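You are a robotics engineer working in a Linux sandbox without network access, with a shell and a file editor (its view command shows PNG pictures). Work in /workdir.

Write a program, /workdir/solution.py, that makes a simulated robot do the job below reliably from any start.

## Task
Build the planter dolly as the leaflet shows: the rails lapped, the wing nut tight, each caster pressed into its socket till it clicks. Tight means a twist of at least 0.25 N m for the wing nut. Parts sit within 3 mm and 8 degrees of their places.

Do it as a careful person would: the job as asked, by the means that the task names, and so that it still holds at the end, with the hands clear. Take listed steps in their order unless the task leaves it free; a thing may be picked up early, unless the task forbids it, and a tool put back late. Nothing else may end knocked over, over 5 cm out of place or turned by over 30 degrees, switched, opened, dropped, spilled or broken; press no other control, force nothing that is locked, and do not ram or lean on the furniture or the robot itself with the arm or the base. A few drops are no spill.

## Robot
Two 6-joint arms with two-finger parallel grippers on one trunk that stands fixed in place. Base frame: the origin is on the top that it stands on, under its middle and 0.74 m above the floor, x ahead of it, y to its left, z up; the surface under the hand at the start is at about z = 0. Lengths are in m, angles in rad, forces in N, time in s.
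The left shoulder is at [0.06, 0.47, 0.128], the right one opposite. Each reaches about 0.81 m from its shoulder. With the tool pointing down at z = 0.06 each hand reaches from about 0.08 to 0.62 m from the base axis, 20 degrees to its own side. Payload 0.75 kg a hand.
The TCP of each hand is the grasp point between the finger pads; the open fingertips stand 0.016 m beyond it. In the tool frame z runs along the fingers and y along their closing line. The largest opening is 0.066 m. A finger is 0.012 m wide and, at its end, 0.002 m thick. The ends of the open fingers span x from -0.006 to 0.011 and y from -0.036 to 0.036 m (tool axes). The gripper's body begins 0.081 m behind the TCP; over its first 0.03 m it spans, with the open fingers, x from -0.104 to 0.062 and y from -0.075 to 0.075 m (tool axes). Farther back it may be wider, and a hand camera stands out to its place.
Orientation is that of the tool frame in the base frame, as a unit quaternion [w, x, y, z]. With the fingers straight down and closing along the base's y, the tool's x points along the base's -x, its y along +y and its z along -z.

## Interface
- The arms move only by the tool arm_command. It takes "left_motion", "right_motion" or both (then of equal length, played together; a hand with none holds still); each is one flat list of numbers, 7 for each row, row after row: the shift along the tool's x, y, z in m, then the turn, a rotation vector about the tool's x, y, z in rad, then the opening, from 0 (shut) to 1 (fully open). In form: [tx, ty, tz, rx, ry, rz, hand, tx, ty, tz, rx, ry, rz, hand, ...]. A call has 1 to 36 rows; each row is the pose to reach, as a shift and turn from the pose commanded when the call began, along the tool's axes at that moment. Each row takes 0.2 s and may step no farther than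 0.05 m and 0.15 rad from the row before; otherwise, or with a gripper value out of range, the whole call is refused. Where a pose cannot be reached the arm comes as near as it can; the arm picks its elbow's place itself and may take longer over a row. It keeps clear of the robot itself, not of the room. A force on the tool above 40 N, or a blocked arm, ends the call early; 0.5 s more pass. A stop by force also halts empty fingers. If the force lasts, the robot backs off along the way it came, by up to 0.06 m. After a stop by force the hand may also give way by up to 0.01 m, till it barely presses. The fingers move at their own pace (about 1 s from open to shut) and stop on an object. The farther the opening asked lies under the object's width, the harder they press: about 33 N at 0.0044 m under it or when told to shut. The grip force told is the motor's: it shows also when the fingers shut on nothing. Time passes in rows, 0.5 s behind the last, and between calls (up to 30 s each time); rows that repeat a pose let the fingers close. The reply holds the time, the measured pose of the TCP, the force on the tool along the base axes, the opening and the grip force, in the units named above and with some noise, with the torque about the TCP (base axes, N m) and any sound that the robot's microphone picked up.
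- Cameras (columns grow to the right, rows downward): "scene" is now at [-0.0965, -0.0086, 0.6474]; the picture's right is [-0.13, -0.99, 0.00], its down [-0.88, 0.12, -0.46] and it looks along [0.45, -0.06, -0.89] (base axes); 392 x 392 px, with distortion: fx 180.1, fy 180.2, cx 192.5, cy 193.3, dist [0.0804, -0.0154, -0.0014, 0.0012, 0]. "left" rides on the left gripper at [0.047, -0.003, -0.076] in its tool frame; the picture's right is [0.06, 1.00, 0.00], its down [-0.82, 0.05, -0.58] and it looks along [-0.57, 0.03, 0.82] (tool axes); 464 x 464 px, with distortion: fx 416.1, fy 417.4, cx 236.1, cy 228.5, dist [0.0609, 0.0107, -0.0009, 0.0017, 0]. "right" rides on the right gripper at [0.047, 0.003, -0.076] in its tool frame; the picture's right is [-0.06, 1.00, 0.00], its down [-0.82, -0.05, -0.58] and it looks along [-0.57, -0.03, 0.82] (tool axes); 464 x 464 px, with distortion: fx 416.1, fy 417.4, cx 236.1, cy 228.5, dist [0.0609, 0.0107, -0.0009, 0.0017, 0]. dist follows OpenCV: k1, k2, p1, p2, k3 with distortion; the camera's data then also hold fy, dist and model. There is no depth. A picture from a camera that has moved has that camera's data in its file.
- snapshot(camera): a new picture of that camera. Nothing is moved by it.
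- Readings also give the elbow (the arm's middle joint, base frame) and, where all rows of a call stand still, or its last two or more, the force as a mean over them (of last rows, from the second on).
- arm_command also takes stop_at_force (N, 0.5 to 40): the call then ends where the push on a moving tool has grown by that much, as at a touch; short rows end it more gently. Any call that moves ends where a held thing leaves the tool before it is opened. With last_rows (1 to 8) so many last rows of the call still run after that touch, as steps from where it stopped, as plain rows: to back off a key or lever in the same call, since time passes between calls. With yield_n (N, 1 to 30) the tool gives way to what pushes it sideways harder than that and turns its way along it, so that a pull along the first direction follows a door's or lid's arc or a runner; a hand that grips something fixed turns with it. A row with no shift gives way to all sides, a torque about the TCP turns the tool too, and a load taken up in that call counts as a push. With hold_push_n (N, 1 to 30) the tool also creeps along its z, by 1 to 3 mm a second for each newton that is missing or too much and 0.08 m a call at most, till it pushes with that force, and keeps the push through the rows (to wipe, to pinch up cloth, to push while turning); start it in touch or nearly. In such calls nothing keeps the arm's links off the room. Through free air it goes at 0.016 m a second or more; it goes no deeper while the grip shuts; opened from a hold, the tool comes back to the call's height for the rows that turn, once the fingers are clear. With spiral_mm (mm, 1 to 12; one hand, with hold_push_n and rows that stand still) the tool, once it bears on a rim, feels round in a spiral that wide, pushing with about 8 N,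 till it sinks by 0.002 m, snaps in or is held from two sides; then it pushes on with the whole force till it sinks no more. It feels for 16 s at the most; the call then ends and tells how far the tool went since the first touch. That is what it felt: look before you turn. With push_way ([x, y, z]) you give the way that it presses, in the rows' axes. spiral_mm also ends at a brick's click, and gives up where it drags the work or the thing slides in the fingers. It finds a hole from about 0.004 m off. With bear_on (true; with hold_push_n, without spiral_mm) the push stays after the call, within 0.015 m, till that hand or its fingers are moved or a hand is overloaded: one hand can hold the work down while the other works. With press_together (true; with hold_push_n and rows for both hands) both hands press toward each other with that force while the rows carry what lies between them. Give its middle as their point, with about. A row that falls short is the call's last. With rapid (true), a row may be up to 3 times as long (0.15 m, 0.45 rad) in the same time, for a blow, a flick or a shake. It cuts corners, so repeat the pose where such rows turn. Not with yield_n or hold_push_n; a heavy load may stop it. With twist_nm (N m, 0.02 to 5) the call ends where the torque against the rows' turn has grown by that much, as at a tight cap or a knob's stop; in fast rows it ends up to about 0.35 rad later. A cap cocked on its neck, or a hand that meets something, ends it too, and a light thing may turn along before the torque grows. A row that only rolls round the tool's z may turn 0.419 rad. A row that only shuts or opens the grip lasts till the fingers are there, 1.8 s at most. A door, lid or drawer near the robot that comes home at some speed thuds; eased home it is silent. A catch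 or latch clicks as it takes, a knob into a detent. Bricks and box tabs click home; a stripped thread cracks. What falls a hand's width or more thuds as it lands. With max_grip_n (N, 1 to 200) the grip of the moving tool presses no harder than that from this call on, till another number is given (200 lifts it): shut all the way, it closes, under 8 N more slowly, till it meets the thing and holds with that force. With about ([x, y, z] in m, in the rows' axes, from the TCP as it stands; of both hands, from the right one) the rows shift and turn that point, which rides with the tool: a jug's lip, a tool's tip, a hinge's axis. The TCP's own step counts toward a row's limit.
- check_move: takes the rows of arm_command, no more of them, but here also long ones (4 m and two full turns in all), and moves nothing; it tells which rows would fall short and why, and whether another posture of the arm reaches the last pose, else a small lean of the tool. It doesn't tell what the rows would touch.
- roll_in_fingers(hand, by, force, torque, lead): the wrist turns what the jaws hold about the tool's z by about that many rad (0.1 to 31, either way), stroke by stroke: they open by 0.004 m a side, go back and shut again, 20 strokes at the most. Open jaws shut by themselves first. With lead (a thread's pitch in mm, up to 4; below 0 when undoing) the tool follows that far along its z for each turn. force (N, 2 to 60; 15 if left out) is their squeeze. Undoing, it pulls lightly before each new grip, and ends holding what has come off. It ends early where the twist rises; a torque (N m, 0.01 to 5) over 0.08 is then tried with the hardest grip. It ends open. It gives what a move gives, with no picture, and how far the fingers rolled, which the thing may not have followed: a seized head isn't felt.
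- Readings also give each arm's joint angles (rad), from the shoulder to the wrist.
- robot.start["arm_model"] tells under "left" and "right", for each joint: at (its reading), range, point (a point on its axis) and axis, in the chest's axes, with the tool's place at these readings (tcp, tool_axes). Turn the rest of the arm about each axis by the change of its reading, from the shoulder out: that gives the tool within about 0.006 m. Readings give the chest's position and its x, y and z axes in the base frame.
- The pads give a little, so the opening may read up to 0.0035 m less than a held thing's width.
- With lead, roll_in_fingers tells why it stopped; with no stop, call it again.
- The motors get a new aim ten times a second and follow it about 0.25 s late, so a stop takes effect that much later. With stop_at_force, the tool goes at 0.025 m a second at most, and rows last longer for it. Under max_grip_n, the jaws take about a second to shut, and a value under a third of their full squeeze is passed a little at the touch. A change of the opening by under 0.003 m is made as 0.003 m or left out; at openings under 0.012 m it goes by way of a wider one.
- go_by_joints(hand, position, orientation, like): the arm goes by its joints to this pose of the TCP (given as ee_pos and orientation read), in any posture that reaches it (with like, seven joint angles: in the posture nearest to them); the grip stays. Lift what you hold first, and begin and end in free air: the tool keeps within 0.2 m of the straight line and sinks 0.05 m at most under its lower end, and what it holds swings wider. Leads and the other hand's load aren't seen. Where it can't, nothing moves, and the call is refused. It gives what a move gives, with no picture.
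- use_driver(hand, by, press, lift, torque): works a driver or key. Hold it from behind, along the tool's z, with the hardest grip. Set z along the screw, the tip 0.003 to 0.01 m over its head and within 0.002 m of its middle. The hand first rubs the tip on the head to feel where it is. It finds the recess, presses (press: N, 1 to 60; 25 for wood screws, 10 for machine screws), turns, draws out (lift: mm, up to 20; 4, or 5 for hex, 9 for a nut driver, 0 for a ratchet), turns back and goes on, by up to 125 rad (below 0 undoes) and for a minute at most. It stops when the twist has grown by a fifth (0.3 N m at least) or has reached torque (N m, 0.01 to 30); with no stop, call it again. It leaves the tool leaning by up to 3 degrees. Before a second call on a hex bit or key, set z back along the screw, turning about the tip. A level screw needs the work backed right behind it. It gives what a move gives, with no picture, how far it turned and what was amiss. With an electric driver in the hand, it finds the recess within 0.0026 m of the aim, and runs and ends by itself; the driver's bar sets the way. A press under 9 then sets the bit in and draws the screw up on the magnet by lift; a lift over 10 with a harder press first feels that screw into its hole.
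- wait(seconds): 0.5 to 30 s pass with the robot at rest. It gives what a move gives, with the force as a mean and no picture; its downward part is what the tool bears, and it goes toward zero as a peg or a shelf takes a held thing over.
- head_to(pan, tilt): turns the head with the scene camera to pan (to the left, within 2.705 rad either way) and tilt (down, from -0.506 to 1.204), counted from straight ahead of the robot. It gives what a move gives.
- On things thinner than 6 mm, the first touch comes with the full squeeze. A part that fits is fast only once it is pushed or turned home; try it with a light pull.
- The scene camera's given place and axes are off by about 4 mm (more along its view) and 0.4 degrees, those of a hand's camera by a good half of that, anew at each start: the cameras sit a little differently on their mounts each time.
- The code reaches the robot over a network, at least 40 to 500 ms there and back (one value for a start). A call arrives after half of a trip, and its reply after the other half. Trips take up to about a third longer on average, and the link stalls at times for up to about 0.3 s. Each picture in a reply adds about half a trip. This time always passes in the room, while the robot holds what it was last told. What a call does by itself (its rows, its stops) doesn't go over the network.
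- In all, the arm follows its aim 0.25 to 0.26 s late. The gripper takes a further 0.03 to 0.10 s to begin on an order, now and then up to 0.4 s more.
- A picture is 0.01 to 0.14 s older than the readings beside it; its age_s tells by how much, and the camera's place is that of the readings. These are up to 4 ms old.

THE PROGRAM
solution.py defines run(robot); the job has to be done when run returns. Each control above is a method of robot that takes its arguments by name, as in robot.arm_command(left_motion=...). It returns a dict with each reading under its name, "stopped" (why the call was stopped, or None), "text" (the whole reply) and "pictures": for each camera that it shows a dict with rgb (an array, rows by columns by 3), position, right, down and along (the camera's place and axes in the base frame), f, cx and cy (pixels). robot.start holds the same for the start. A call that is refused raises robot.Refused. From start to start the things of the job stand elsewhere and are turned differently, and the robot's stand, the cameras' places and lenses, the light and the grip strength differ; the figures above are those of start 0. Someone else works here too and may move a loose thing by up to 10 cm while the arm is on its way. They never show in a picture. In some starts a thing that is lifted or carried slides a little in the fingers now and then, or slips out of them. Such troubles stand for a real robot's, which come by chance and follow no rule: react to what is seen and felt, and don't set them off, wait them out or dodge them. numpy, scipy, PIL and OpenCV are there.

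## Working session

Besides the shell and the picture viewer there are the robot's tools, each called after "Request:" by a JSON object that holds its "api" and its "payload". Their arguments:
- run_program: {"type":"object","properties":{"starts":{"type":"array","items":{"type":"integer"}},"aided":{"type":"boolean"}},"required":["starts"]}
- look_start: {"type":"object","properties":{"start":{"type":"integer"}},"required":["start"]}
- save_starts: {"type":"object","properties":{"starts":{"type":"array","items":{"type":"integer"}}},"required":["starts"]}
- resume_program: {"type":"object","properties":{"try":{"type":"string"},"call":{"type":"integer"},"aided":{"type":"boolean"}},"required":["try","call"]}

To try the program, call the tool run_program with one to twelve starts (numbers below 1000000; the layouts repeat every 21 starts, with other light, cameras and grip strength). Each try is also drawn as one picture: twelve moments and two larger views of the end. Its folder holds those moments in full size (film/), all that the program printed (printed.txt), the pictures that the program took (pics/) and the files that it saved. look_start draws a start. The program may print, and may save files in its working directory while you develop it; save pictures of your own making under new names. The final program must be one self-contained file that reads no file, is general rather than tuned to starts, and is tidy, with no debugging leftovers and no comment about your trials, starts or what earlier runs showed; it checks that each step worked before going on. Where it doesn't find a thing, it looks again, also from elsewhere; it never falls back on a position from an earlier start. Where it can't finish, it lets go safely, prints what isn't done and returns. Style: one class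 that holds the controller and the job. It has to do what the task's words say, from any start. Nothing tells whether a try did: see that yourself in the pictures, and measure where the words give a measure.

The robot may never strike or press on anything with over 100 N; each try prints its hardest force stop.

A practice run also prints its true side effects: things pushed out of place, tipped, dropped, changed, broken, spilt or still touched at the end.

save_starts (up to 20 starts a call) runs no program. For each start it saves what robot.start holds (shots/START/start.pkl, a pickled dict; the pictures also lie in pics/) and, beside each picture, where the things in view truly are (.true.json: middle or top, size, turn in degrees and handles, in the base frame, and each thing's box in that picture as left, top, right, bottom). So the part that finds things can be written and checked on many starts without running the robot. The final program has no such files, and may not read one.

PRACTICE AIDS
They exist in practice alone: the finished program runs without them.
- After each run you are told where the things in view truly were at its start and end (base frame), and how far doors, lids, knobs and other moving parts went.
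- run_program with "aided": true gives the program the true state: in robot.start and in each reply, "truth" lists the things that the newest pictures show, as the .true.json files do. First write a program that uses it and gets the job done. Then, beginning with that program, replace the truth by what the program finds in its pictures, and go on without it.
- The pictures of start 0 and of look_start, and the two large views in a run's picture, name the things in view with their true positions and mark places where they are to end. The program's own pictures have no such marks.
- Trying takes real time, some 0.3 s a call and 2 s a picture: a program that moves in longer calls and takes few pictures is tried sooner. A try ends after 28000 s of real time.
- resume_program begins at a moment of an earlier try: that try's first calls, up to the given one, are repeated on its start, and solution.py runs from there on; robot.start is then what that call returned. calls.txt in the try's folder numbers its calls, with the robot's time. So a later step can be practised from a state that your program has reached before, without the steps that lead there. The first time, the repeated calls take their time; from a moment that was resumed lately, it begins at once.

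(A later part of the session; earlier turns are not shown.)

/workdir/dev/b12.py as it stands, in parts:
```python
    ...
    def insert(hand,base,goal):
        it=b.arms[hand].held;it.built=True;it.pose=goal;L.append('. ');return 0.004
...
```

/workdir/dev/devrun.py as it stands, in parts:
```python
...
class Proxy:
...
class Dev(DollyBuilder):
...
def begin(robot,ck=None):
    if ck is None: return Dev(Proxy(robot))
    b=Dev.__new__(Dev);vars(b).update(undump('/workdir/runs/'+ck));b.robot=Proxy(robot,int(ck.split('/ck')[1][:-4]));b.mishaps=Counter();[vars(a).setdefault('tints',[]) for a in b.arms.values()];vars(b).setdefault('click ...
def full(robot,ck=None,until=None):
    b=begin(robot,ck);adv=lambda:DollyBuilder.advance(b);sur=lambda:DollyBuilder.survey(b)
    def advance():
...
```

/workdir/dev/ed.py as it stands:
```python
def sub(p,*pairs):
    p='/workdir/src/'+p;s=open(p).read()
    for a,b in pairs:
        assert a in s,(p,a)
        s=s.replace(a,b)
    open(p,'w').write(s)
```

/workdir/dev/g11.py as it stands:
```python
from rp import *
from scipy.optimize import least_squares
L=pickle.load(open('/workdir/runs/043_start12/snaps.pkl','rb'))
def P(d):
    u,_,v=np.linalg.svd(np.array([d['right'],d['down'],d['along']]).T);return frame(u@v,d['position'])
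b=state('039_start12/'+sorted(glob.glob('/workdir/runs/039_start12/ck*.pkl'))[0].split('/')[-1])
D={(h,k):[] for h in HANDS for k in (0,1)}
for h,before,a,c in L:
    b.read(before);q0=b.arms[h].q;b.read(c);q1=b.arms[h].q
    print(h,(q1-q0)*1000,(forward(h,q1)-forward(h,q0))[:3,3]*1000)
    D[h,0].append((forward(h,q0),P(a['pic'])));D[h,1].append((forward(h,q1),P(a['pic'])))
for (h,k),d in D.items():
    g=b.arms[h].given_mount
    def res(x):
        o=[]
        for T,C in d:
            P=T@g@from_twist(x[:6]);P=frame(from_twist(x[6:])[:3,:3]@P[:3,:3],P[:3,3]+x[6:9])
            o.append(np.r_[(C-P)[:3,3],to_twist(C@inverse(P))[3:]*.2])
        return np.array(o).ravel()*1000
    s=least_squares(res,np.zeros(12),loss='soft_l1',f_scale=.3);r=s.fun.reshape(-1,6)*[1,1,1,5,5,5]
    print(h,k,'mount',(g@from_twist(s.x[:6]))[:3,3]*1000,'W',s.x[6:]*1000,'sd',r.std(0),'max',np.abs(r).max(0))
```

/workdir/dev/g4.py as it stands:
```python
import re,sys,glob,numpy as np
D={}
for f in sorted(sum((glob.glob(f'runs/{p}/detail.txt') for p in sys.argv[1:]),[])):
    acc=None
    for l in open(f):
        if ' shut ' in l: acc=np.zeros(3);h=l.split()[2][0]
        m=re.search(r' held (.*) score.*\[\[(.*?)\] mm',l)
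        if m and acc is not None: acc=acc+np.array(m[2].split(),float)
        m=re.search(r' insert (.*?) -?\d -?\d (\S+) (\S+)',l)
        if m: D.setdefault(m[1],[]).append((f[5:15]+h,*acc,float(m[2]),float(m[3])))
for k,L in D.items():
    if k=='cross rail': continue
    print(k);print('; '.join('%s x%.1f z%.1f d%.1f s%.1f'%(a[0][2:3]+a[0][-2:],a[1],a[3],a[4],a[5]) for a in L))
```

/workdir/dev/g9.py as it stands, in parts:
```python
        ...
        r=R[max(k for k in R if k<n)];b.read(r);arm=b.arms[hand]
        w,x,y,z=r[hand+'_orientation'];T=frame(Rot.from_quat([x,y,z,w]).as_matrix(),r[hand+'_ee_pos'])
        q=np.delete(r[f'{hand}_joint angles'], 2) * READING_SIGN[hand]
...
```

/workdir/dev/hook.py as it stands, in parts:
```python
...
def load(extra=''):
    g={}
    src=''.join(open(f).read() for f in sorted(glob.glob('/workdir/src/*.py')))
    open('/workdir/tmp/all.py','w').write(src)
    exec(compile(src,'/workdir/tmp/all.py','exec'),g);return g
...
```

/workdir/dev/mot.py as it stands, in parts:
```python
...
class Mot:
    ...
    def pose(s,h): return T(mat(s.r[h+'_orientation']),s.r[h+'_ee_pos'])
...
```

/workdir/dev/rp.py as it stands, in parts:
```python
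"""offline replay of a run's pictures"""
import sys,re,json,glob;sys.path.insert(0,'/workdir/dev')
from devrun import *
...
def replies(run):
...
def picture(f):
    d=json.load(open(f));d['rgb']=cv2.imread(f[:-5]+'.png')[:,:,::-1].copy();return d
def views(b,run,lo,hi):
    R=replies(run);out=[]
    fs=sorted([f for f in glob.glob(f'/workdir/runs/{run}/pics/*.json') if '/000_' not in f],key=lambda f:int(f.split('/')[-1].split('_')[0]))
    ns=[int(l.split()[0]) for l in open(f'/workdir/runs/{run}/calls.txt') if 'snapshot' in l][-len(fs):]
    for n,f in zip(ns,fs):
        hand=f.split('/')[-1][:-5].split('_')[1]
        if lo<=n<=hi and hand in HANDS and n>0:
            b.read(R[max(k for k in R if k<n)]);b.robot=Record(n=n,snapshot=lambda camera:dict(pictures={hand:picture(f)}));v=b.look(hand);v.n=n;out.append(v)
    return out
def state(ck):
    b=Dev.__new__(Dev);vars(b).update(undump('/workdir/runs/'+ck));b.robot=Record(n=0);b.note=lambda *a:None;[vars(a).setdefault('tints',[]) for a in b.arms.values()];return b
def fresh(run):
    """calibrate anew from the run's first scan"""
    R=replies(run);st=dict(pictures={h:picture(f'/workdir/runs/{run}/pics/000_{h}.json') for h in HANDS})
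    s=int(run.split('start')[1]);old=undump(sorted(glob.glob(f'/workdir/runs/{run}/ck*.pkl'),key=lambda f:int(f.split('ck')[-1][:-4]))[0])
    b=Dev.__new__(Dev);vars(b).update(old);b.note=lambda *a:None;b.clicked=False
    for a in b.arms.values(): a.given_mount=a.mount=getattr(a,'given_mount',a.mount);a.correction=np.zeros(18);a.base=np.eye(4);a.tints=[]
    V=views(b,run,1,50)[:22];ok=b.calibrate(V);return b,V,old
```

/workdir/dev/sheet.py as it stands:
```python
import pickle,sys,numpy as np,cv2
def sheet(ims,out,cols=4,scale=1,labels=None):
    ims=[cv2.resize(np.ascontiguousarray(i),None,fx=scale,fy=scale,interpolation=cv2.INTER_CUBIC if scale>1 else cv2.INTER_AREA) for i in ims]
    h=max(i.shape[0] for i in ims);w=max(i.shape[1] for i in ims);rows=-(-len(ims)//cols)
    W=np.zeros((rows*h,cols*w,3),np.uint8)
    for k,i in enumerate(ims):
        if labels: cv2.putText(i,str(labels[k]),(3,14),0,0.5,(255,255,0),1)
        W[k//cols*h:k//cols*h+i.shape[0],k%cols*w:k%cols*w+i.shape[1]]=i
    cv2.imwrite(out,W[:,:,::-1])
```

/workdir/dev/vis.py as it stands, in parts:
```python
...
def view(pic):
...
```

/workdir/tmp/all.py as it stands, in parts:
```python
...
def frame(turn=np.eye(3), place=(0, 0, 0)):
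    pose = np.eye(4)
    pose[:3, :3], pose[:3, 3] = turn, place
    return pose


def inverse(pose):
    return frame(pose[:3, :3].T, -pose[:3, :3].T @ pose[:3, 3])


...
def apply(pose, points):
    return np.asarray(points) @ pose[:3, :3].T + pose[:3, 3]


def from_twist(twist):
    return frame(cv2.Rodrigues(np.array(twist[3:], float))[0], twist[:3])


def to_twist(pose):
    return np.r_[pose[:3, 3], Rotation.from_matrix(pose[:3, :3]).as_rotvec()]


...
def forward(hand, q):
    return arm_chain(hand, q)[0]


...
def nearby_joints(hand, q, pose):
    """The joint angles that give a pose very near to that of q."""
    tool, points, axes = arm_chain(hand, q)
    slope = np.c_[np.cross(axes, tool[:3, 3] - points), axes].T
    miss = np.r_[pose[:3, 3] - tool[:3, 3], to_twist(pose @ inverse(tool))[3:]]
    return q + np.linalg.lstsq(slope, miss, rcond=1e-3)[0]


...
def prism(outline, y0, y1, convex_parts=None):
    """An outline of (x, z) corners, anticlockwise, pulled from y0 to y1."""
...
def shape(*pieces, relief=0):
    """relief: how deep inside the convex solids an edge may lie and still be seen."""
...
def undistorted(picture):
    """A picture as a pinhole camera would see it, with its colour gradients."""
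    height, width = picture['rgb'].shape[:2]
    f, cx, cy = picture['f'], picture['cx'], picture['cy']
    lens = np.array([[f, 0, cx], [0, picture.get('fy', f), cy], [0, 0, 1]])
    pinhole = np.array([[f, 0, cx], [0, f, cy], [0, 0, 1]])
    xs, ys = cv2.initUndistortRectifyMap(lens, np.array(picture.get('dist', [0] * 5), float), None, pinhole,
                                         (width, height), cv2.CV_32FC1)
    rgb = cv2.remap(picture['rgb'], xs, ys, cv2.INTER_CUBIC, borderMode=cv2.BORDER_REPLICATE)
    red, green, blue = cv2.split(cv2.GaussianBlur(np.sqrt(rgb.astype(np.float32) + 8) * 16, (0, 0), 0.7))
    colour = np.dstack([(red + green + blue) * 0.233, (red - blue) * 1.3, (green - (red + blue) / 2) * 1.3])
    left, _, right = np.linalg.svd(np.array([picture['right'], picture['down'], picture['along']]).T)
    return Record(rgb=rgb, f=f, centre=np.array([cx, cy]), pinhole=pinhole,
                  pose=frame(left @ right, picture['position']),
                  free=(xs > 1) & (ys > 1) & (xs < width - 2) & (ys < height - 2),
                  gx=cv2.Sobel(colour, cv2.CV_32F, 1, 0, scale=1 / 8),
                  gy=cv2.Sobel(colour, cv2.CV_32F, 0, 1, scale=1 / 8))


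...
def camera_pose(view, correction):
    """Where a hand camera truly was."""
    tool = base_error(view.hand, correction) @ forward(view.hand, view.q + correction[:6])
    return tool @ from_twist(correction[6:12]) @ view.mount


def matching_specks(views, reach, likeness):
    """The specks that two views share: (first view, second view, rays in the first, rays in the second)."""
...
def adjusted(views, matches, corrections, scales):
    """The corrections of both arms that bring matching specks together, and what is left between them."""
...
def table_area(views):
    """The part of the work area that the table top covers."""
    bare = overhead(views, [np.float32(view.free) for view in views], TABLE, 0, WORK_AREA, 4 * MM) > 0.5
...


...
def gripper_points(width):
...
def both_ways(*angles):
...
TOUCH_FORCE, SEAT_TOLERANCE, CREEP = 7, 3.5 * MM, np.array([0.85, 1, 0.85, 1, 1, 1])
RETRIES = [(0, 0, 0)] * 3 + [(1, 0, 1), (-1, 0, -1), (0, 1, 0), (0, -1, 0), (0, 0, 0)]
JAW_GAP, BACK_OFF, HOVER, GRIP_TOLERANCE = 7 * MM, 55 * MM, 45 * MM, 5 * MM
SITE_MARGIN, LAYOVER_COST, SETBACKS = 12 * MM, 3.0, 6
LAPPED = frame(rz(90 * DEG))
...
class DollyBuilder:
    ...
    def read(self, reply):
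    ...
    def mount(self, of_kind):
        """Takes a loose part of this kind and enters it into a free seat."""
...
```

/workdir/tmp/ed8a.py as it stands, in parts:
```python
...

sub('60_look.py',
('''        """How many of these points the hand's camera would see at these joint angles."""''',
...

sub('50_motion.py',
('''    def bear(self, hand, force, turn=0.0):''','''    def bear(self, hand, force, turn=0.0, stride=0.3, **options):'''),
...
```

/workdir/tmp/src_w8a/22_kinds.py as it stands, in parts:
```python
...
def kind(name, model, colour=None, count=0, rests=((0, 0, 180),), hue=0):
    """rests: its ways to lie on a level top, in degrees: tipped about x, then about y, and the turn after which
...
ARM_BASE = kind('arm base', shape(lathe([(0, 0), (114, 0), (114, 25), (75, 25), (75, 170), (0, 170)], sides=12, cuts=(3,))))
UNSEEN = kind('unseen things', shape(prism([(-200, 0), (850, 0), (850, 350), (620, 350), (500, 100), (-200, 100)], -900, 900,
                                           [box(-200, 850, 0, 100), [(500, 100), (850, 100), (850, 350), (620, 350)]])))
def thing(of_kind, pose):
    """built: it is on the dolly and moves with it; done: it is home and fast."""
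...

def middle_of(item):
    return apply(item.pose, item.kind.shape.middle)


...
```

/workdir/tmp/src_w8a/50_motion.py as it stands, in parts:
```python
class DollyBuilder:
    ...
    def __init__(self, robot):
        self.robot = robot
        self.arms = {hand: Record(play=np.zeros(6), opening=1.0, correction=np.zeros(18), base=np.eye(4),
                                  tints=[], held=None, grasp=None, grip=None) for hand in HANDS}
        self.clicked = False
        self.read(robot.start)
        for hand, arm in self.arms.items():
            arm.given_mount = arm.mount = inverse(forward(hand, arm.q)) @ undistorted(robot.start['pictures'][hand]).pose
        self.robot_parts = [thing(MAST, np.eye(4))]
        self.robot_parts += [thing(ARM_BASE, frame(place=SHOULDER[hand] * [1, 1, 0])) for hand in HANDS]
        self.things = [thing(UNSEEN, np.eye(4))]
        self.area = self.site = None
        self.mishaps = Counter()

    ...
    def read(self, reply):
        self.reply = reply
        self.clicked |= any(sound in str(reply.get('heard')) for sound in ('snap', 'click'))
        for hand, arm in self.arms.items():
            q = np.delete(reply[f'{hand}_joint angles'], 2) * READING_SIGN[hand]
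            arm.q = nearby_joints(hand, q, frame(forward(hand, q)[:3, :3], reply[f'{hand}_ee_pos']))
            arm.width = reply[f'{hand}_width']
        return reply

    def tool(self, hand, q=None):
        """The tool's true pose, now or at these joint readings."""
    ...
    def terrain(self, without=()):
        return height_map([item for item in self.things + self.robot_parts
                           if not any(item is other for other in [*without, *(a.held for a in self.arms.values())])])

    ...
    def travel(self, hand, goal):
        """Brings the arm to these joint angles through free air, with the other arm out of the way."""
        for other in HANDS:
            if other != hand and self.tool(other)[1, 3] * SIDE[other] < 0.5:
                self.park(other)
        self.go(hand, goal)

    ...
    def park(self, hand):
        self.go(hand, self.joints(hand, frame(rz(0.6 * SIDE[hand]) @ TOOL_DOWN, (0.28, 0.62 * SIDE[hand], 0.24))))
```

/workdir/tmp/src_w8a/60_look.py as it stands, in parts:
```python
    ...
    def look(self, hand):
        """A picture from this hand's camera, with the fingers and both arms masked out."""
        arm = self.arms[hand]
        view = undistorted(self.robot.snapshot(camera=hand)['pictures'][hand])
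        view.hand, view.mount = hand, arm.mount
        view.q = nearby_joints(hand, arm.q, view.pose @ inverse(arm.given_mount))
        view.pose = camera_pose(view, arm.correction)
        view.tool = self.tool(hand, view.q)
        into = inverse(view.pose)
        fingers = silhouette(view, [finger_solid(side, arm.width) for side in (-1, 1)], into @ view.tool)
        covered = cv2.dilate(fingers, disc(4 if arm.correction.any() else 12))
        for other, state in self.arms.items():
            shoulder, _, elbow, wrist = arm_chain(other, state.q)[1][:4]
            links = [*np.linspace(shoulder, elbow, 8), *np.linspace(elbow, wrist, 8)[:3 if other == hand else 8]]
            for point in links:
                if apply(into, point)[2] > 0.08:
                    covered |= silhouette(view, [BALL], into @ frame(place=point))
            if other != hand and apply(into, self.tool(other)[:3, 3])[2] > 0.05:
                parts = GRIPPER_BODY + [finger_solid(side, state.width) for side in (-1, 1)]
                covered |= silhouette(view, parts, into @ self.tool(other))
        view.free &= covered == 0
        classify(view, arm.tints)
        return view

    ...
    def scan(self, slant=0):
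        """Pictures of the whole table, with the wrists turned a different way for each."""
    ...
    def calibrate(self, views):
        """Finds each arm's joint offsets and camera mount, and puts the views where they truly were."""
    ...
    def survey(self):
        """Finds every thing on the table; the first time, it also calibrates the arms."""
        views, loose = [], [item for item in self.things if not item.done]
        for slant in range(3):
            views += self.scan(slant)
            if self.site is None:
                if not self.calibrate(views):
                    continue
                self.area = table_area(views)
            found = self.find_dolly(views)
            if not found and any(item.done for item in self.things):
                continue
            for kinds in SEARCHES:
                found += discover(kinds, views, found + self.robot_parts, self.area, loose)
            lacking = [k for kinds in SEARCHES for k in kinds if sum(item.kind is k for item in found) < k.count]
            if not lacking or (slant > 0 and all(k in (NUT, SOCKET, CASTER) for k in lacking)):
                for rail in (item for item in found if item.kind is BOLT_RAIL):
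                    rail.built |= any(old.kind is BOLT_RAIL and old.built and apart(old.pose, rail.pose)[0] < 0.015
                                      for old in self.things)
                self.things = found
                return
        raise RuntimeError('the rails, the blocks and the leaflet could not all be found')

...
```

```bash
cd /workdir; cat > /tmp/e.py <<'E'
import sys;sys.path.insert(0,'/workdir/dev')
from ed import sub
sub('22_kinds.py',("""UNSEEN = kind(""","""WALL = kind('wall', shape(prism(box(-200, 850, 0, 900), -100, 100)))
UNSEEN = kind("""),
("""def middle_of(item):""","""def walls(edges):
    \"\"\"Where walls may stand beside a table that reaches this far to the right and to the left.\"\"\"
    return [thing(WALL, frame(place=(0, side * max(side * edge + 0.26, 0.83), 0))) for side, edge in zip((-1, 1), edges)]


def middle_of(item):"""))
sub('50_motion.py',("""        self.things = [thing(UNSEEN, np.eye(4))]
""","""        self.things, self.walls = [thing(UNSEEN, np.eye(4))], walls((0, 0))
"""),("self.things + self.robot_parts\n","self.things + self.robot_parts + self.walls\n"),
("SIDE[other] < 0.5:","SIDE[other] < 0.48:"),("(0.28, 0.62 * SIDE[hand], 0.24)","(0.31, 0.56 * SIDE[hand], 0.24)"))
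sub('60_look.py',("""                self.area = table_area(views)
""","""                self.area = table_area(views)
                self.walls = walls(self.area[:, 1])
"""))
E
python3 /tmp/e.py; cat > dev/h2.py <<'E'
from rp import *
b=state('039_start12/'+sorted(glob.glob('/workdir/runs/039_start12/ck*.pkl'))[0].split('/')[-1])
b.things=[thing(UNSEEN,np.eye(4))];b.walls=walls((0,0))
for a in b.arms.values(): a.held=None;a.width=.066
pts=gripper_points(.066)
def follow(hand,path,**k):
    qs=[b.arms[hand].q]+list(path);m=0
    for a,c in zip(qs,qs[1:]):
        for q in np.linspace(a,c,10): m=max(m,(apply(b.tool(hand,q),pts)[:,1]*SIDE[hand]).max())
    b.arms[hand].q=path[-1];b.m=m;b.n=len(path);return True
b.follow=follow
def look(h):
    T=b.tool(h)@b.arms[h].mount;print(h[0],b.arms[h].q,'cam',T[:3,3],'lean %.0f'%(np.arccos(-T[2,2])/DEG),'max y %.3f'%b.m,b.n)
b.look=look
for s in range(3): print(s);b.scan(s)
E
cd dev; python3 h2.py; sed -n 1,40p b12.py
```

```text
0
l [ 0.11  0.03  1.51 -0.    1.74  0.11] cam [0.36 0.51 0.32] lean 29 max y 0.718 1
l [0.23 0.04 1.51 0.52 1.62 1.55] cam [0.39 0.66 0.35] lean 5 max y 0.683 1
l [ 0.48 -0.17  1.73  0.04  1.5   2.57] cam [0.36 0.67 0.32] lean 29 max y 0.697 1
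l [ 0.33 -0.58  1.91 -0.13  1.83 -1.54] cam [0.24 0.47 0.37] lean 29 max y 0.694 1
l [-0.85 -0.27  1.85 -0.32  2.02 -0.66] cam [0.14 0.29 0.35] lean 5 max y 0.649 1
l [-0.28 -0.31  1.86  0.1   1.61  1.55] cam [0.33 0.46 0.32] lean 29 max y 0.484 1
l [-0.46  0.    1.39  0.35  1.37  2.4 ] cam [0.48 0.34 0.4 ] lean 5 max y 0.484 1
l [-0.6   0.51  0.82 -0.35  1.42 -2.45] cam [0.49 0.09 0.35] lean 5 max y 0.416 1
l [-1.01 -0.03  1.43  0.    1.88  0.03] cam [0.21 0.23 0.37] lean 29 max y 0.270 1
l [-1.37  0.06  1.46  0.32  1.67  1.53] cam [0.22 0.13 0.34] lean 17 max y 0.261 1
l [-1.16  0.51  0.82  0.19  1.33  2.76] cam [ 0.33 -0.05  0.35] lean 5 max y 0.202 1
r [-0.08 -0.    1.56 -0.12  1.7  -0.06] cam [ 0.36 -0.51  0.32] lean 29 max y 0.658 1
r [-0.2   0.03  1.53 -0.64  1.59 -1.5 ] cam [ 0.39 -0.66  0.35] lean 5 max y 0.687 1
r [-0.38 -0.14  1.71 -0.15  1.46 -2.71] cam [ 0.39 -0.65  0.32] lean 29 max y 0.690 1
r [-1.37 -0.69  2.15  0.41  1.57  1.82] cam [ 0.19 -0.63  0.35] lean 5 max y 0.709 3
r [ 1.43 -0.28  1.87 -0.33  2.04 -0.43] cam [ 0.13 -0.3   0.35] lean 5 max y 0.709 1
r [ 0.31 -0.32  1.88 -0.22  1.58 -1.5 ] cam [ 0.33 -0.46  0.32] lean 29 max y 0.486 1
r [ 0.34  0.33  0.91 -0.2   1.59 -2.79] cam [ 0.56 -0.34  0.39] lean 17 max y 0.486 1
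r [ 0.86  0.56  0.73 -0.03  1.94  0.64] cam [ 0.34 -0.12  0.32] lean 29 max y 0.420 1
r [ 1.04  0.01  1.55 -0.1   1.7   0.02] cam [ 0.22 -0.22  0.32] lean 29 max y 0.248 1
r [ 1.1   0.01  1.39 -0.21  1.74 -1.51] cam [ 0.28 -0.19  0.37] lean 29 max y 0.249 1
r [ 1.25  0.6   0.69 -0.43  1.44 -2.41] cam [0.33 0.05 0.35] lean 5 max y 0.249 1
1
l [0.29 0.26 1.2  0.1  1.7  1.61] cam [0.45 0.65 0.32] lean 29 max y 0.679 1
l [ 0.35 -0.19  1.6   0.33  1.34  2.42] cam [0.39 0.67 0.4 ] lean 5 max y 0.695 1
l [-0.13 -0.41  1.79 -0.13  1.79 -1.46] cam [0.27 0.38 0.37] lean 29 max y 0.695 1
l [ 0.81 -0.8   2.18 -0.02  1.89  0.02] cam [0.1  0.51 0.32] lean 29 max y 0.666 1
l [-0.59 -0.68  1.97  0.11  1.87  1.54] cam [0.21 0.45 0.37] lean 29 max y 0.663 1
l [-0.81 -0.52  1.88  0.38  1.42  2.34] cam [0.3  0.33 0.4 ] lean 5 max y 0.472 1
l [-0.3   0.37  1.01 -0.34  1.84 -1.42] cam [0.45 0.26 0.34] lean 17 max y 0.436 1
l [-0.75  0.53  0.78 -0.    1.97  0.04] cam [0.37 0.18 0.32] lean 29 max y 0.436 2
l [-1.01  0.32  0.92  0.34  1.98  1.47] cam [0.35 0.17 0.39] lean 17 max y 0.226 1
l [-1.22  0.32  1.11  0.04  1.63  2.71] cam [0.26 0.01 0.32] lean 29 max y 0.210 1
l [-1.    0.6   0.67 -0.28  1.44 -2.6 ] cam [ 0.33 -0.06  0.35] lean 5 max y 0.157 1
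r [-0.07  0.3   0.95 -0.45  1.92 -1.47] cam [ 0.47 -0.6   0.39] lean 17 max y 0.658 1
r [-0.32 -0.2   1.61 -0.46  1.31 -2.37] cam [ 0.39 -0.67  0.4 ] lean 5 max y 0.696 1
r [-0.66 -0.37  1.93  0.42  1.65  1.48] cam [ 0.31 -0.55  0.35] lean 5 max y 0.707 2
r [-0.51 -0.3   1.88 -0.4   2.01 -0.55] cam [ 0.19 -0.61  0.35] lean 5 max y 0.707 2
r [ 0.62 -0.68  1.98 -0.22  1.85 -1.48] cam [ 0.21 -0.45  0.37] lean 29 max y 0.695 1
r [ 0.46 -0.03  1.59 -0.15  1.48 -2.65] cam [ 0.44 -0.33  0.32] lean 29 max y 0.473 1
r [0.59 0.22 1.12 0.01 1.83 1.43] cam [ 0.37 -0.21  0.37] lean 29 max y 0.409 1
r [ 0.78  0.48  0.86 -0.11  1.91  0.02] cam [ 0.37 -0.18  0.32] lean 29 max y 0.358 1
r [ 0.85  0.23  1.26 -0.21  1.66 -1.49] cam [ 0.39 -0.21  0.32] lean 29 max y 0.249 1
r [ 1.45 -0.25  1.83 -0.31  1.06 -2.66] cam [ 0.16 -0.11  0.35] lean 5 max y 0.267 1
r [1.05 0.59 0.7  0.18 1.39 2.66] cam [0.33 0.06 0.35] lean 5 max y 0.267 1
2
l [ 0.02 -0.03  1.43  0.25  1.29  2.61] cam [0.49 0.53 0.4 ] lean 5 max y 0.658 1
l [ 0.3   0.1   1.41 -0.13  1.65 -1.54] cam [0.45 0.53 0.32] lean 29 max y 0.708 1
l [ 0.24 -0.3   1.84 -0.02  1.95 -0.03] cam [0.23 0.51 0.34] lean 17 max y 0.708 1
l [ 1.34 -0.69  1.98  0.1   1.9   1.37] cam [0.03 0.61 0.37] lean 29 max y 0.701 1
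l [-1.42 -0.86  2.05  0.3   1.53  2.55] cam [0.15 0.31 0.4 ] lean 5 max y 0.691 1
l [-0.51 -0.21  1.75 -0.33  1.62 -1.57] cam [0.27 0.25 0.34] lean 17 max y 0.458 1
l [-0.36  0.03  1.5  -0.02  1.74 -0.11] cam [0.34 0.36 0.32] lean 29 max y 0.431 1
l [-0.9   0.65  0.59  0.48  1.68  2.08] cam [0.48 0.1  0.35] lean 5 max y 0.431 1
l [-0.87  0.58  0.69  0.06  1.8   2.54] cam [0.44 0.07 0.32] lean 29 max y 0.174 1
l [-1.57 -0.07  1.48 -0.1   1.82 -1.07] cam [0.   0.17 0.37] lean 29 max y 0.231 1
l [-1.22  0.58  0.7   0.33  1.46  2.47] cam [ 0.33 -0.05  0.35] lean 5 max y 0.231 2
r [ 0.03 -0.04  1.44 -0.37  1.27 -2.55] cam [ 0.49 -0.53  0.4 ] lean 5 max y 0.658 1
r [-0.21  0.    1.4   0.    1.77  1.41] cam [ 0.41 -0.5   0.37] lean 29 max y 0.676 1
r [ 0.   -0.12  1.71 -0.41  2.   -0.56] cam [ 0.29 -0.53  0.35] lean 5 max y 0.676 1
r [-1.34 -0.7   1.98 -0.23  1.87 -1.35] cam [ 0.03 -0.61  0.37] lean 29 max y 0.699 2
r [ 0.97 -0.34  1.9  -0.15  1.48 -2.67] cam [ 0.27 -0.24  0.32] lean 29 max y 0.703 1
r [ 0.97 -0.31  1.73  0.02  1.74  1.54] cam [ 0.17 -0.23  0.37] lean 29 max y 0.352 1
r [ 0.4   0.01  1.55 -0.09  1.7   0.16] cam [ 0.34 -0.36  0.32] lean 29 max y 0.434 1
r [ 0.66  0.63  0.61 -0.2   1.97 -0.92] cam [ 0.47 -0.23  0.32] lean 29 max y 0.434 1
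r [ 1.15 -0.02  1.43 -0.4   1.29 -2.48] cam [ 0.31 -0.11  0.4 ] lean 5 max y 0.256 1
r [ 1.61 -0.09  1.5   0.01  1.78  1.13] cam [ 0.   -0.17  0.37] lean 29 max y 0.235 1
r [ 1.17  0.65  0.58 -0.08  2.03  0.16] cam [ 0.24 -0.06  0.32] lean 29 max y 0.235 2
from b11 import *
def fake(b):
    L=b.log=[]
    def pick(item,way):
        a=b.arms[way.hand];a.held=item;a.grasp=way.grasp;item.pose=way.pose;L.append('%s%s(%.0f)'%(item.kind.name[:3],way.hand[0].upper(),way.cost))
    def put(hand,goal): b.arms[hand].held.pose=goal;b.arms[hand].held=None;L.append('v ')
    def insert(hand,base,goal):
        it=b.arms[hand].held;it.built=True;it.pose=goal;L.append('. ');return 0.004
    def let_go(hand,height=0): b.arms[hand].held=None
    def fasten(item):
        if item.kind is NUT:
            item.pose[2,3]=RAIL_TOP
            for a in b.arms.values(): a.held=None
        elif not b.stances([shifted(item.pose, UP * 16 * MM)], PRESSES[item.kind.name], b.rooms([item]), True): L.append('NOPRESS ')
        item.done=True
    b.pick=pick;b.put_down=put;b.insert=insert;b.let_go=let_go;b.fasten=fasten
if __name__=='__main__':
    ims=[]
    for s in map(int,sys.argv[1:]):
        b=world(s);fake(b);t=time.time()
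        try:
            while b.advance(): pass
        except RuntimeError as e: b.log.append('FAIL '+str(e))
        print(s,round(time.time()-t),''.join(b.log),flush=True)
```

```bash
cd /workdir; sed -i 's/043_start12/044_start12/' dev/g11.py; sed -n 1,30p dev/b11.py
```

```text
from b8 import *
KN={k.name:k for ks in SEARCHES for k in ks}
def world(s):
    st=pickle.load(open(f'shots/{s}/start.pkl','rb'));b=DollyBuilder(Record(start=st));b.things=[];b.area=np.array([[-.04,-.58],[.76,.53]])
    for t in true_things(s):
        k=KN[NAME.get(t['name'],t['name'])];yaw=t['yaw']*DEG+(90*DEG if k is LEAFLET else 0)
        p=frame(rz(yaw))@k.rests[0].pose;p[:2,3]+=np.array(t['centre'][:2])-apply(p,k.shape.middle)[:2];p[2,3]+=max(0,t['foot_top_z'][0]+.001)*(t['foot_top_z'][0]>.01)
        b.things.append(thing(k,p))
    if not b.first(SOCKET_BLOCK): b.things.append(thing(SOCKET_BLOCK,frame(rz(90*DEG),(.28,.125,0))))
    return b
def pic(b):
    H=b.terrain();im=np.dstack([np.uint8(np.clip(H*3000+60*(H>0),0,255))]*3)
    im[...,0]|=np.uint8(height_map([thing(BOLT_RAIL,b.site),thing(CROSS_RAIL,b.site@LAPPED)])>0)*200
    return im[::-1,::-1][60:440,100:800]
if __name__=='__main__':
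    ims=[]
    for s in range(20):
        b=world(s);t=time.time();S=b.sites();print(s,len(S),round(time.time()-t,1),end='; ');b.site=S[0];ims.append(pic(b))
    sheet(ims,'tmp/a.png',4,0.55,labels=list(range(20)))
```

Request:
{"api": "run_program", "payload": {"starts": [12], "aided": true}}

```text
start 12: the program ran to its end; ended at 333 s after 141 calls; force stops 0; side effects: none; picture: runs/044_start12/film.png
truly, at the start (base frame, m): bolt rail middle [0.419, 0.108, 0.02], turned 33.0 degrees; cross rail middle [0.083, 0.224, 0.013], turned -109.0 degrees; caster socket middle [0.377, 0.276, 0.016], turned -17.0 degrees; caster socket middle [0.354, 0.422, 0.016], turned -70.0 degrees; caster socket middle [0.397, 0.373, 0.016], turned 10.0 degrees; caster socket middle [0.455, 0.539, 0.016], turned -80.0 degrees; wing nut middle [0.244, 0.005, 0.009], turned -51.0 degrees; stem caster middle [0.098, -0.083, 0.013], turned 180.0 degrees; stem caster middle [0.112, 0.015, 0.013], turned -72.0 degrees; stem caster middle [0.287, -0.292, 0.013], turned 17.0 degrees; stem caster middle [0.425, -0.113, 0.013], turned 135.0 degrees; caster block middle [0.32, -0.155, 0.018], turned -90.0 degrees; caster block middle [0.215, -0.115, 0.018], turned -90.0 degrees; socket block middle [0.28, 0.425, 0.013], turned -90.0 degrees; leaflet middle [0.699, 0.125, 0.133], turned -90.0 degrees
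truly, at the end (base frame, m): bolt rail middle [0.419, 0.108, 0.02], turned 33.0 degrees; cross rail middle [0.083, 0.224, 0.013], turned -109.0 degrees; caster socket middle [0.377, 0.276, 0.016], turned -17.0 degrees; caster socket middle [0.354, 0.422, 0.016], turned -70.0 degrees; caster socket middle [0.397, 0.373, 0.016], turned 10.0 degrees; caster socket middle [0.455, 0.539, 0.016], turned -80.0 degrees; wing nut middle [0.244, 0.005, 0.009], turned -51.0 degrees; stem caster middle [0.098, -0.083, 0.013], turned 180.0 degrees; stem caster middle [0.112, 0.015, 0.013], turned -72.0 degrees; stem caster middle [0.287, -0.292, 0.013], turned 17.0 degrees; stem caster middle [0.425, -0.113, 0.013], turned 135.0 degrees; socket block middle [0.28, 0.425, 0.013], turned -90.0 degrees; caster block middle [0.215, -0.115, 0.018], turned -90.0 degrees; caster block middle [0.32, -0.155, 0.018], turned -90.0 degrees; leaflet middle [0.699, 0.125, 0.133], turned -90.0 degrees
```

```bash
cd /workdir/dev; python3 g11.py
```

```text
left [ 2.63 -0.85 -0.29  0.83 -2.84  0.57] [0.4 1.1 0.3]
left [ 1.18  1.31 -3.61  2.01  0.18 10.31] [0.4 0.9 0.8]
left [ 0.48 -1.79  3.01 -3.84 -1.13  0.46] [-0.2 -0.8 -0.4]
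left [-2.18 -0.18  2.17 -0.02  0.47  0.79] [-0.3 -0.5 -0.6]
left [-4.39  0.9  -0.8   0.14 -1.11  4.35] [-0.5 -0.7 -0.1]
left [ 3.82  0.16 -0.41  0.99  1.16  4.94] [0.1 1.2 0.1]
left [-1.38  3.01 -6.53 -0.35  1.22  2.12] [ 0.8 -1.1  1. ]
left [-0.32  1.66 -3.06 -2.2   1.54 -3.85] [-0.2 -0.6  0.2]
left [ 0.34 -2.69  3.77  0.04 -1.09  1.34] [-0.3  0.7 -0.2]
left [-1.73  2.26 -0.67  2.04  1.25  1.7 ] [-0.2 -0.3 -0.5]
left [ 0.84  1.33 -1.87 -2.34 -3.59  2.54] [ 0.4 -0.9  0.2]
right [ 0.64  0.96 -2.03 -0.19 -0.96 -2.36] [0.7 0.1 0.2]
right [-1.9  -0.75 -0.77  0.02 -3.22 -4.16] [ 0.3 -0.8  0.5]
right [-3.51 -2.03  4.59  4.18 -2.66 -2.6 ] [-0.7  0.  -0.8]
right [-3.1   0.11  4.63 -0.05 -5.35 -0.12] [-0.2 -0.8 -1.4]
right [ 1.97  1.16 -2.   -0.14  0.79 -0.33] [-0.3  0.5  0.3]
right [-8.47  1.38 -1.86  3.99 -3.69 -3.51] [ 1.4 -1.1  0.1]
right [ 2.3   4.07 -8.21 -2.11  2.16 -2.08] [0.8 1.  0.7]
right [ 0.93  2.8  -5.22 -0.08  3.48  0.98] [-0.2  0.4  0.1]
right [ 1.9  -4.59  7.98 -2.11 -3.39 -9.11] [-0.8 -0.9 -0.8]
right [ 0.61  2.68  0.81  0.01 -0.42 -4.33] [-0.1  0.3 -1.2]
right [  1.55   7.44 -12.47  -2.54   2.4   -4.24] [0.2 1.7 0.2]
left [-0.25  4.78 -7.59  0.05  6.82  7.97] [0.4 0.  0.3]
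left [-0.55  0.42 -0.54  2.05  2.18  4.19] [-0.3  0.1 -0. ]
left [-4.29 -3.29  2.86 -0.02  0.28 -6.33] [-1.2 -0.8 -0.1]
left [ 3.95 -0.78  2.61  0.65  6.22  3.86] [-1.5 -0.9 -0.5]
left [-4.3   1.84 -2.58  0.04  1.67  2.87] [-0.1 -0.7  0.5]
left [ 1.24 -0.28 -2.35 -0.42 -2.78  4.01] [ 0.6 -0.3  1.1]
left [ 0.95  1.12 -2.21 -2.    0.39 -3.13] [0.3 0.  0.2]
left [-0.04 -2.08  7.95  1.98 -5.87  0.91] [ 0.2  0.3 -1.3]
left [-0.27 -1.08  0.18 -0.02 -0.01  1.71] [-0.2  0.1  0.4]
left [ 0.41  2.95 -5.78 -1.99  1.8   2.6 ] [ 0.1 -0.7  0.3]
left [ 0.48  5.04 -6.76 -0.11  2.74 -2.3 ] [ 0.6 -0.5 -0.7]
right [ 0.57  2.59 -9.79 -0.87  1.42 -2.17] [1.1 0.  1.6]
right [-1.75 -1.98  2.72  0.17  0.15 -5.89] [-1.  -0.3 -0.3]
right [ 0.64 -0.79  2.16  2.02  1.98  4.24] [-0.7  0.8 -0.3]
right [-3.1   2.09 -0.54 -2.63  1.69 -5.18] [-0.6 -0.8 -0. ]
right [ 4.58  0.59  0.06 -0.04  1.29 -0.6 ] [-0.4  0.5 -0.1]
right [ -0.11  -0.67   0.69   0.02 -11.03  -1.98] [1.9 0.6 0.2]
right [ 0.57  2.42 -4.6   0.04  3.1   1.92] [0.2 0.4 0.3]
right [ 1.09  1.52 -0.83 -1.11 -0.69 -5.95] [ 0.1  0.5 -0.5]
right [ 0.8  -1.39  2.46 -2.02 -0.98 -0.31] [-0.2 -0.3 -0.1]
right [ 1.77 -1.42  1.52 -0.43 -1.57 -1.48] [-0.6 -0.   0.1]
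right [-1.16  0.    0.02  3.07 -2.98  3.83] [0.4 0.4 0.4]
left 0 mount [ 47.2   -2.64 -75.25] W [ 1.    1.13 -0.54 -0.37  0.    1.49] sd [0.37 0.34 0.37 1.44 1.88 2.53] max [0.96 0.84 0.89 3.33 5.03 5.26]
left 1 mount [ 47.01  -2.9  -75.64] W [ 0.98  1.31 -0.91  0.28 -0.78  1.75] sd [0.29 0.21 0.28 0.89 1.34 1.61] max [0.76 0.59 0.62 1.94 2.91 6.54]
right 0 mount [ 47.31   2.72 -75.94] W [ 0.29  0.1  -1.35  0.21 -0.46 -1.59] sd [0.4  0.56 0.53 1.47 2.42 3.17] max [0.75 1.39 1.51 3.28 7.69 7.25]
right 1 mount [ 47.09   2.84 -75.58] W [ 0.29 -0.04 -0.93 -0.28 -0.24  0.19] sd [0.26 0.28 0.22 1.11 1.26 1.26] max [0.65 0.66 0.48 3.51 2.7  3.49]
```

```bash
cd /workdir; cat > dev/g12.py <<'E'
from rp import *
from scipy.optimize import least_squares
from scipy.spatial.transform import Rotation as Rot
L=pickle.load(open('/workdir/runs/044_start12/snaps.pkl','rb'))
def P(d):
    u,_,v=np.linalg.svd(np.array([d['right'],d['down'],d['along']]).T);return frame(u@v,d['position'])
b=state('039_start12/'+sorted(glob.glob('/workdir/runs/039_start12/ck*.pkl'))[0].split('/')[-1])
D={(h,k):[] for h in HANDS for k in (0,.5,.7,1)}
for h,before,a,c in L:
    b.read(c);F=forward(h,b.arms[h].q);T=frame(Rot.from_quat(np.roll(c[h+'_orientation'],-1)).as_matrix(),c[h+'_ee_pos'])
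    for k in (0,.5,.7,1): D[h,k].append((F@from_twist(k*to_twist(inverse(F)@T)),P(a['pic'])))
for (h,k),d in D.items():
    g=b.arms[h].given_mount
    def res(x):
        o=[]
        for T,C in d:
            P=T@g@from_twist(x[:6]);P=frame(from_twist(x[6:])[:3,:3]@P[:3,:3],P[:3,3]+x[6:9])
            o.append(np.r_[(C-P)[:3,3],to_twist(C@inverse(P))[3:]*.2])
        return np.array(o).ravel()*1000
    s=least_squares(res,np.zeros(12),loss='soft_l1',f_scale=.3);r=s.fun.reshape(-1,6)*[1,1,1,5,5,5]
    print(h,k,'sd',r.std(0),'mad',1.48*np.median(np.abs(r),0))
# steadiness of the idle arm
R=replies('044_start12');Q=np.array([np.r_[r['left_orientation'],r['left_ee_pos'],r['left_joint angles']] for n,r in R.items() if 42<n<70]);print((Q*1000).std(0));print(Q[:8]*1000)
E
cd dev; python3 g12.py
```

```text
left 0 sd [0.29 0.21 0.28 0.89 1.34 1.61] mad [0.23 0.17 0.25 0.82 0.96 0.87]
left 0.5 sd [0.28 0.2  0.28 0.67 1.11 1.63] mad [0.28 0.16 0.24 0.82 0.55 0.77]
left 0.7 sd [0.28 0.2  0.28 0.68 1.1  1.66] mad [0.26 0.19 0.24 0.49 0.63 0.88]
left 1 sd [0.29 0.2  0.28 0.79 1.18 1.75] mad [0.24 0.21 0.24 0.47 0.62 0.92]
right 0 sd [0.26 0.28 0.22 1.11 1.26 1.26] mad [0.2  0.27 0.24 0.74 1.62 0.94]
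right 0.5 sd [0.28 0.28 0.22 0.78 0.93 1.02] mad [0.23 0.27 0.23 0.65 1.07 0.81]
right 0.7 sd [0.28 0.28 0.22 0.74 0.87 0.98] mad [0.25 0.23 0.23 0.77 0.86 0.84]
right 1 sd [0.3  0.28 0.22 0.81 0.88 1.  ] mad [0.3  0.17 0.22 1.04 0.68 0.71]
[1.21 0.36 0.36 0.31 0.4  0.16 0.6  0.88 2.91 0.   0.45 0.22 0.   0.  ]
[[   3.  -294.   956.    -4.   313.2  557.6  240.3 -340.  -304.     0.  1848.     9.  1592.   257. ]
 [   3.  -294.   956.    -4.   313.2  557.7  240.2 -340.  -305.     0.  1850.    10.  1592.   257. ]
 [   4.  -294.   956.    -5.   312.7  557.6  240.6 -340.  -307.     0.  1850.    10.  1592.   257. ]
 [   4.  -295.   956.    -5.   312.6  557.7  240.7 -340.  -307.     0.  1850.    10.  1592.   257. ]
 [   4.  -295.   956.    -5.   312.5  557.7  240.8 -340.  -307.     0.  1850.    10.  1592.   257. ]
 [   5.  -295.   956.    -5.   312.3  557.6  241.2 -342.  -309.     0.  1850.    10.  1592.   257. ]
 [   5.  -295.   956.    -5.   312.2  557.6  241.2 -342.  -309.     0.  1850.    10.  1592.   257. ]
 [   5.  -295.   956.    -5.   312.3  557.7  241.2 -342.  -311.     0.  1850.    10.  1592.   257. ]]
```

```bash
cd /workdir; cat > /tmp/e.py <<'E'
import sys;sys.path.insert(0,'/workdir/dev')
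from ed import sub
sub('50_motion.py',("arm.given_mount = arm.mount = inverse","arm.mount = inverse"),
("""            arm.q = nearby_joints(hand, q, frame(forward(hand, q)[:3, :3], reply[f'{hand}_ee_pos']))
""","""            turn = Rotation.from_quat(np.roll(reply[f'{hand}_orientation'], -1)).as_matrix()
            arm.q = nearby_joints(hand, q, frame(turn, reply[f'{hand}_ee_pos']))
"""),("""            arm.width = reply[f'{hand}_width']
        return reply
""","""            arm.width = reply[f'{hand}_width']
"""))
sub('60_look.py',('''        """A picture from this hand's camera, with the fingers and both arms masked out."""
        arm = self.arms[hand]
''','''        """A picture from this hand's camera once it has come to rest, with the fingers and both arms masked out."""
        arm = self.arms[hand]
        self.read(self.robot.wait(seconds=0.5))
'''),("""        view.hand, view.mount = hand, arm.mount
        view.q = nearby_joints(hand, arm.q, view.pose @ inverse(arm.given_mount))
        view.pose = camera_pose(view, arm.correction)
        view.tool = self.tool(hand, view.q)
""","""        view.hand, view.q, view.mount, view.tool = hand, arm.q, arm.mount, self.tool(hand)
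        view.pose = camera_pose(view, arm.correction)
"""))
E
python3 /tmp/e.py; grep -n "self.read(" src/*.py; python3 - <<'E'
import re
p='/workdir/dev/rp.py';s=open(p).read()
s=s.replace("b.read(R[max(k for k in R if k<n)]);b.robot=Record(n=n,","r=R[max(k for k in R if k<n)];b.robot=Record(n=n,wait=lambda seconds:r,")
s=s.replace("for a in b.arms.values(): a.given_mount=a.mount=getattr(a,'given_mount',a.mount);","for h,a in b.arms.items(): a.mount=getattr(a,'given_mount',a.mount);")
s=s.replace("[vars(a).setdefault('tints',[]) for a in b.arms.values()];return b","[vars(a).setdefault('tints',[]) for a in b.arms.values()];vars(b).setdefault('walls',walls(b.area[:,1]));return b")
open(p,'w').write(s)
p='/workdir/dev/devrun.py';s=open(p).read()
s=s.replace("    if ck is None: return Dev(Proxy(robot))","    if ck is None:\n        b=Dev(Proxy(robot))\n        for a in b.arms.values(): a.given_mount=a.mount\n        return b")
s=s.replace("vars(b).setdefault('clicked',False);return b","vars(b).setdefault('clicked',False);vars(b).setdefault('walls',walls(b.area[:,1]));return b")
open(p,'w').write(s)
p='/workdir/dev/b11.py';s=open(p).read()
s=s.replace("[.76,.53]])","[.76,.53]]);b.walls=walls(b.area[:,1])")
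open(p,'w').write(s)
E
cat > dev/h3.py <<'E'
from rp import *
# calibration with readings after the snapshot, against the picture-derived
run='044_start12';R=replies(run)
fs=sorted([f for f in glob.glob(f'/workdir/runs/{run}/pics/*.json') if '/000_' not in f],key=lambda f:int(f.split('/')[-1].split('_')[0]))
ns=[int(l.split()[0]) for l in open(f'/workdir/runs/{run}/calls.txt') if 'snapshot' in l]
st=pickle.load(open('/workdir/shots/12/start.pkl','rb'))
for mode in('pic','read'):
  for part in (slice(0,22),slice(22,44)):
    b=Dev(Record(start=st,n=0));V=[]
    for n,f in list(zip(ns,fs))[part]:
        hand=f.split('/')[-1][:-5].split('_')[1];r=R[n+1];pic=picture(f)
        b.robot=Record(n=n,wait=lambda seconds:r,snapshot=lambda camera:dict(pictures={hand:pic}));v=b.look(hand)
        if mode=='pic': v.q=nearby_joints(hand,v.q,undistorted(pic).pose@inverse(v.mount));v.pose=camera_pose(v,np.zeros(18))
        V.append(v)
    ok=b.calibrate(V);M=matching_specks(V,.006,.6);c,m=adjusted(V,M,{h:a.correction for h,a in b.arms.items()},[.0015])
    print(mode,ok,len(m),'median miss %.2f'%(np.median(m)*1000))
    for h in HANDS: print('  ',b.arms[h].correction*1000,b.arms[h].mount[:3,3]*1000)
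E
cd dev; python3 h3.py
```

```text
src/50_motion.py:9:        self.read(robot.start)
src/50_motion.py:47:        self.read(self.robot.arm_command(**{f'{hand}_motion': rows}, **options))
src/60_look.py:6:        self.read(self.robot.wait(seconds=0.5))
pic True 1844 median miss 0.94
   [ -2.85  -6.49   0.84  11.58 -20.13   2.98  -0.47   0.34   0.06  -5.22  -5.18   0.02  -3.83   1.84   0.9    1.24   7.47  -0.  ] [ 50.22  -1.75 -75.53]
   [-29.51   4.12   2.94 100.92   1.15 -53.52  -0.3    0.05   0.15  -1.92  -0.25  -0.28   3.83  -1.84   0.73   5.94  -7.26  -0.  ] [ 47.94   3.96 -78.95]
pic True 1867 median miss 0.90
   [ -2.65  -9.05   0.34  11.67 -19.11   3.84  -0.46   0.22   0.21  -6.02  -5.53   0.02  -3.93   2.15   0.65   1.1    8.94  -0.  ] [ 50.22  -1.76 -75.53]
   [-30.56   1.42   7.92 101.85  -2.38 -54.18  -0.11   0.06   0.33  -2.13  -0.75  -0.29   3.93  -2.15   1.67   7.19  -4.68  -0.  ] [ 47.95   3.97 -78.96]
read True 1833 median miss 1.02
   [ -1.57  -6.79  -0.74  10.94 -21.41   6.29  -0.02   0.12   0.15  -1.79  -3.2    0.03  -3.85   3.64   2.08   1.82   8.03  -0.  ] [ 50.22  -1.75 -75.53]
   [-31.01   0.85   7.07 101.61  -0.92 -54.4   -0.    -0.02   0.15  -1.53  -0.4   -0.29   3.85  -3.64   0.27   8.07  -6.66  -0.  ] [ 47.94   3.96 -78.95]
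read True 1853 median miss 1.06
   [ -2.89 -12.56   4.87  12.46 -20.81   4.63  -0.1    0.08  -0.01  -1.5   -3.98   0.02  -3.73   3.34   1.28   1.62  10.13  -0.  ] [ 50.22  -1.76 -75.53]
   [-28.63   3.19   1.88 102.1    0.46 -54.81  -0.06   0.17   0.12  -1.27   0.85  -0.29   3.73  -3.34   2.25   5.73  -3.26  -0.  ] [ 47.95   3.97 -78.96]
```

```bash
cd /workdir; cat > /tmp/e.py <<'E'
import sys;sys.path.insert(0,'/workdir/dev')
from ed import sub
sub('50_motion.py',("RETRIES = [(0, 0, 0)] * 3 + [(1, 0, 1), (-1, 0, -1), (0, 1, 0), (0, -1, 0), (0, 0, 0)]",
"RETRIES = [(0, 0, 0)] * 2 + [(1.6, 0, 1), (-1.6, 0, -1), (0, 1.6, 0), (0, -1.6, 0), (0, 0, 0)]\nRETRIES += [(x, y, 0) for x, y in itertools.product(both_ways(1.6), repeat=2)]"),
("12 * MM, 3.0, 6","12 * MM, 3.0, 8"))
E
python3 /tmp/e.py; cat > solution.py <<'E'
import sys; sys.path.insert(0,'/workdir/dev')
from devrun import *
def run(robot): full(robot)
E
sed -i 's/ insert (.\*?) -?\\d -?\\d (/ insert (.*?) -?[\\d.]+ -?[\\d.]+ (/' dev/g4.py; grep -n "insert" dev/g4.py; (python3 dev/b12.py $(seq 0 19) > tmp/b12.txt 2>&1 &) ; sleep 240; cat tmp/b12.txt
```

```text
9:        m=re.search(r' insert (.*?) -?[\d.]+ -?[\d.]+ (\S+) (\S+)',l)
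0 29 casR(0)v bolR(0)v croL(0). winL(2)v winL(1)v winR(0). socL(0). socR(1)v socR(0). socL(0). socL(0)v socR(0). casR(1). casR(3)v casR(1). casR(0)v casR(1). casR(1). 
1 24 socR(0)v bolR(0)v croR(0). winR(1)v winR(0). socR(0). socR(0). socL(0). socL(0)v socR(0). casR(1). casR(1). casR(2). casR(0)v casR(1). 
2 26 bolR(1)v croL(0). winL(2)v winL(1)v winL(0). socL(0). socL(0). socL(0). socL(1). casL(0)v casL(1). casL(0)v casL(1). casR(0)v casR(1). casR(2). 
3 27 casR(0)v bolR(0)v croL(0). winL(1)v winL(0). socL(0). socL(0). socL(0). socL(0)v socR(0). casR(3)v casR(1). casR(4). casR(1). casR(1). 
4 24 socR(0)v winR(0)v casL(0)v bolR(0)v croL(0). winR(1)v winR(0). socR(0). socR(0). socL(0). socL(3). casR(1). casR(1). casR(2). casL(2). 
5 29 casR(0)v bolR(0)v croL(0). winL(2)v winL(1)v winL(0). socL(0). socL(0). socL(0)v socR(0). socL(0)v socR(0). casR(0)v casR(1). casR(3). casR(1). casR(0)v casR(2). 
6 23 socR(0)v casR(0)v bolR(1)v croR(0). winR(5)v winR(0). socR(0). socR(0). socR(0). socL(0)v socR(0). casR(1). casR(4). casR(1). casR(0)v casR(1). 
7 22 socR(0)v bolR(0)v croR(0). winR(1)v winR(0). socR(0). socR(0). socL(0). socL(0). casR(1). casR(0)v casR(1). casR(1). casR(3)v casR(1). 
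8 19 bolL(1)v croL(0). winR(0)v winR(1)v winR(0). socL(0). socL(0). socL(0). socL(0)v socR(0). casR(2). casR(0)v casR(1). casR(2). casR(2). Traceback (most recent call last):
  File "/tmp/e.py", line 3, in <module>
    sub('50_motion.py',("RETRIES = [(0, 0, 0)] * 3 + [(1, 0, 1), (-1, 0, -1), (0, 1, 0), (0, -1, 0), (0, 0, 0)]",
    ~~~^^^^^^^^^^^^^^^^^^^^^^^^^^^^^^^^^^^^^^^^^^^^^^^^^^^^^^^^^^^^^^^^^^^^^^^^^^^^^^^^^^^^^^^^^^^^^^^^^^^^^^^^^^
    "RETRIES = [(0, 0, 0)] * 2 + [(1.6, 0, 1), (-1.6, 0, -1), (0, 1.6, 0), (0, -1.6, 0), (0, 0, 0)]\nRETRIES += [(x, y, 0) for x, y in itertools.product(both_ways(1.6), repeat=2)]"),
    ^^^^^^^^^^^^^^^^^^^^^^^^^^^^^^^^^^^^^^^^^^^^^^^^^^^^^^^^^^^^^^^^^^^^^^^^^^^^^^^^^^^^^^^^^^^^^^^^^^^^^^^^^^^^^^^^^^^^^^^^^^^^^^^^^^^^^^^^^^^^^^^^^^^^^^^^^^^^^^^^^^^^^^^^^^^^^^^^^^
    ("12 * MM, 3.0, 6","12 * MM, 3.0, 8"))
    ^^^^^^^^^^^^^^^^^^^^^^^^^^^^^^^^^^^^^^
  File "/workdir/dev/ed.py", line 4, in sub
    assert a in s,(p,a)
           ^^^^^^
AssertionError: ('/workdir/src/50_motion.py', 'RETRIES = [(0, 0, 0)] * 3 + [(1, 0, 1), (-1, 0, -1), (0, 1, 0), (0, -1, 0), (0, 0, 0)]')
```

```bash
cd /workdir; grep -ln "RETRIES =" src/*.py; sed -i "s/50_motion/42_grasps/" /tmp/e.py; python3 /tmp/e.py; grep -n "RETRIES\|SETBACKS" src/*.py
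```

```text
src/42_grasps.py
src/42_grasps.py:103:RETRIES = [(0, 0, 0)] * 2 + [(1.6, 0, 1), (-1.6, 0, -1), (0, 1.6, 0), (0, -1.6, 0), (0, 0, 0)]
src/42_grasps.py:104:RETRIES += [(x, y, 0) for x, y in itertools.product(both_ways(1.6), repeat=2)]
src/42_grasps.py:106:SITE_MARGIN, LAYOVER_COST, SETBACKS = 12 * MM, 3.0, 8
src/80_hands.py:143:        for x, y, turn in RETRIES:
src/90_job.py:140:        while max(setbacks.values(), default=0) < SETBACKS:
```

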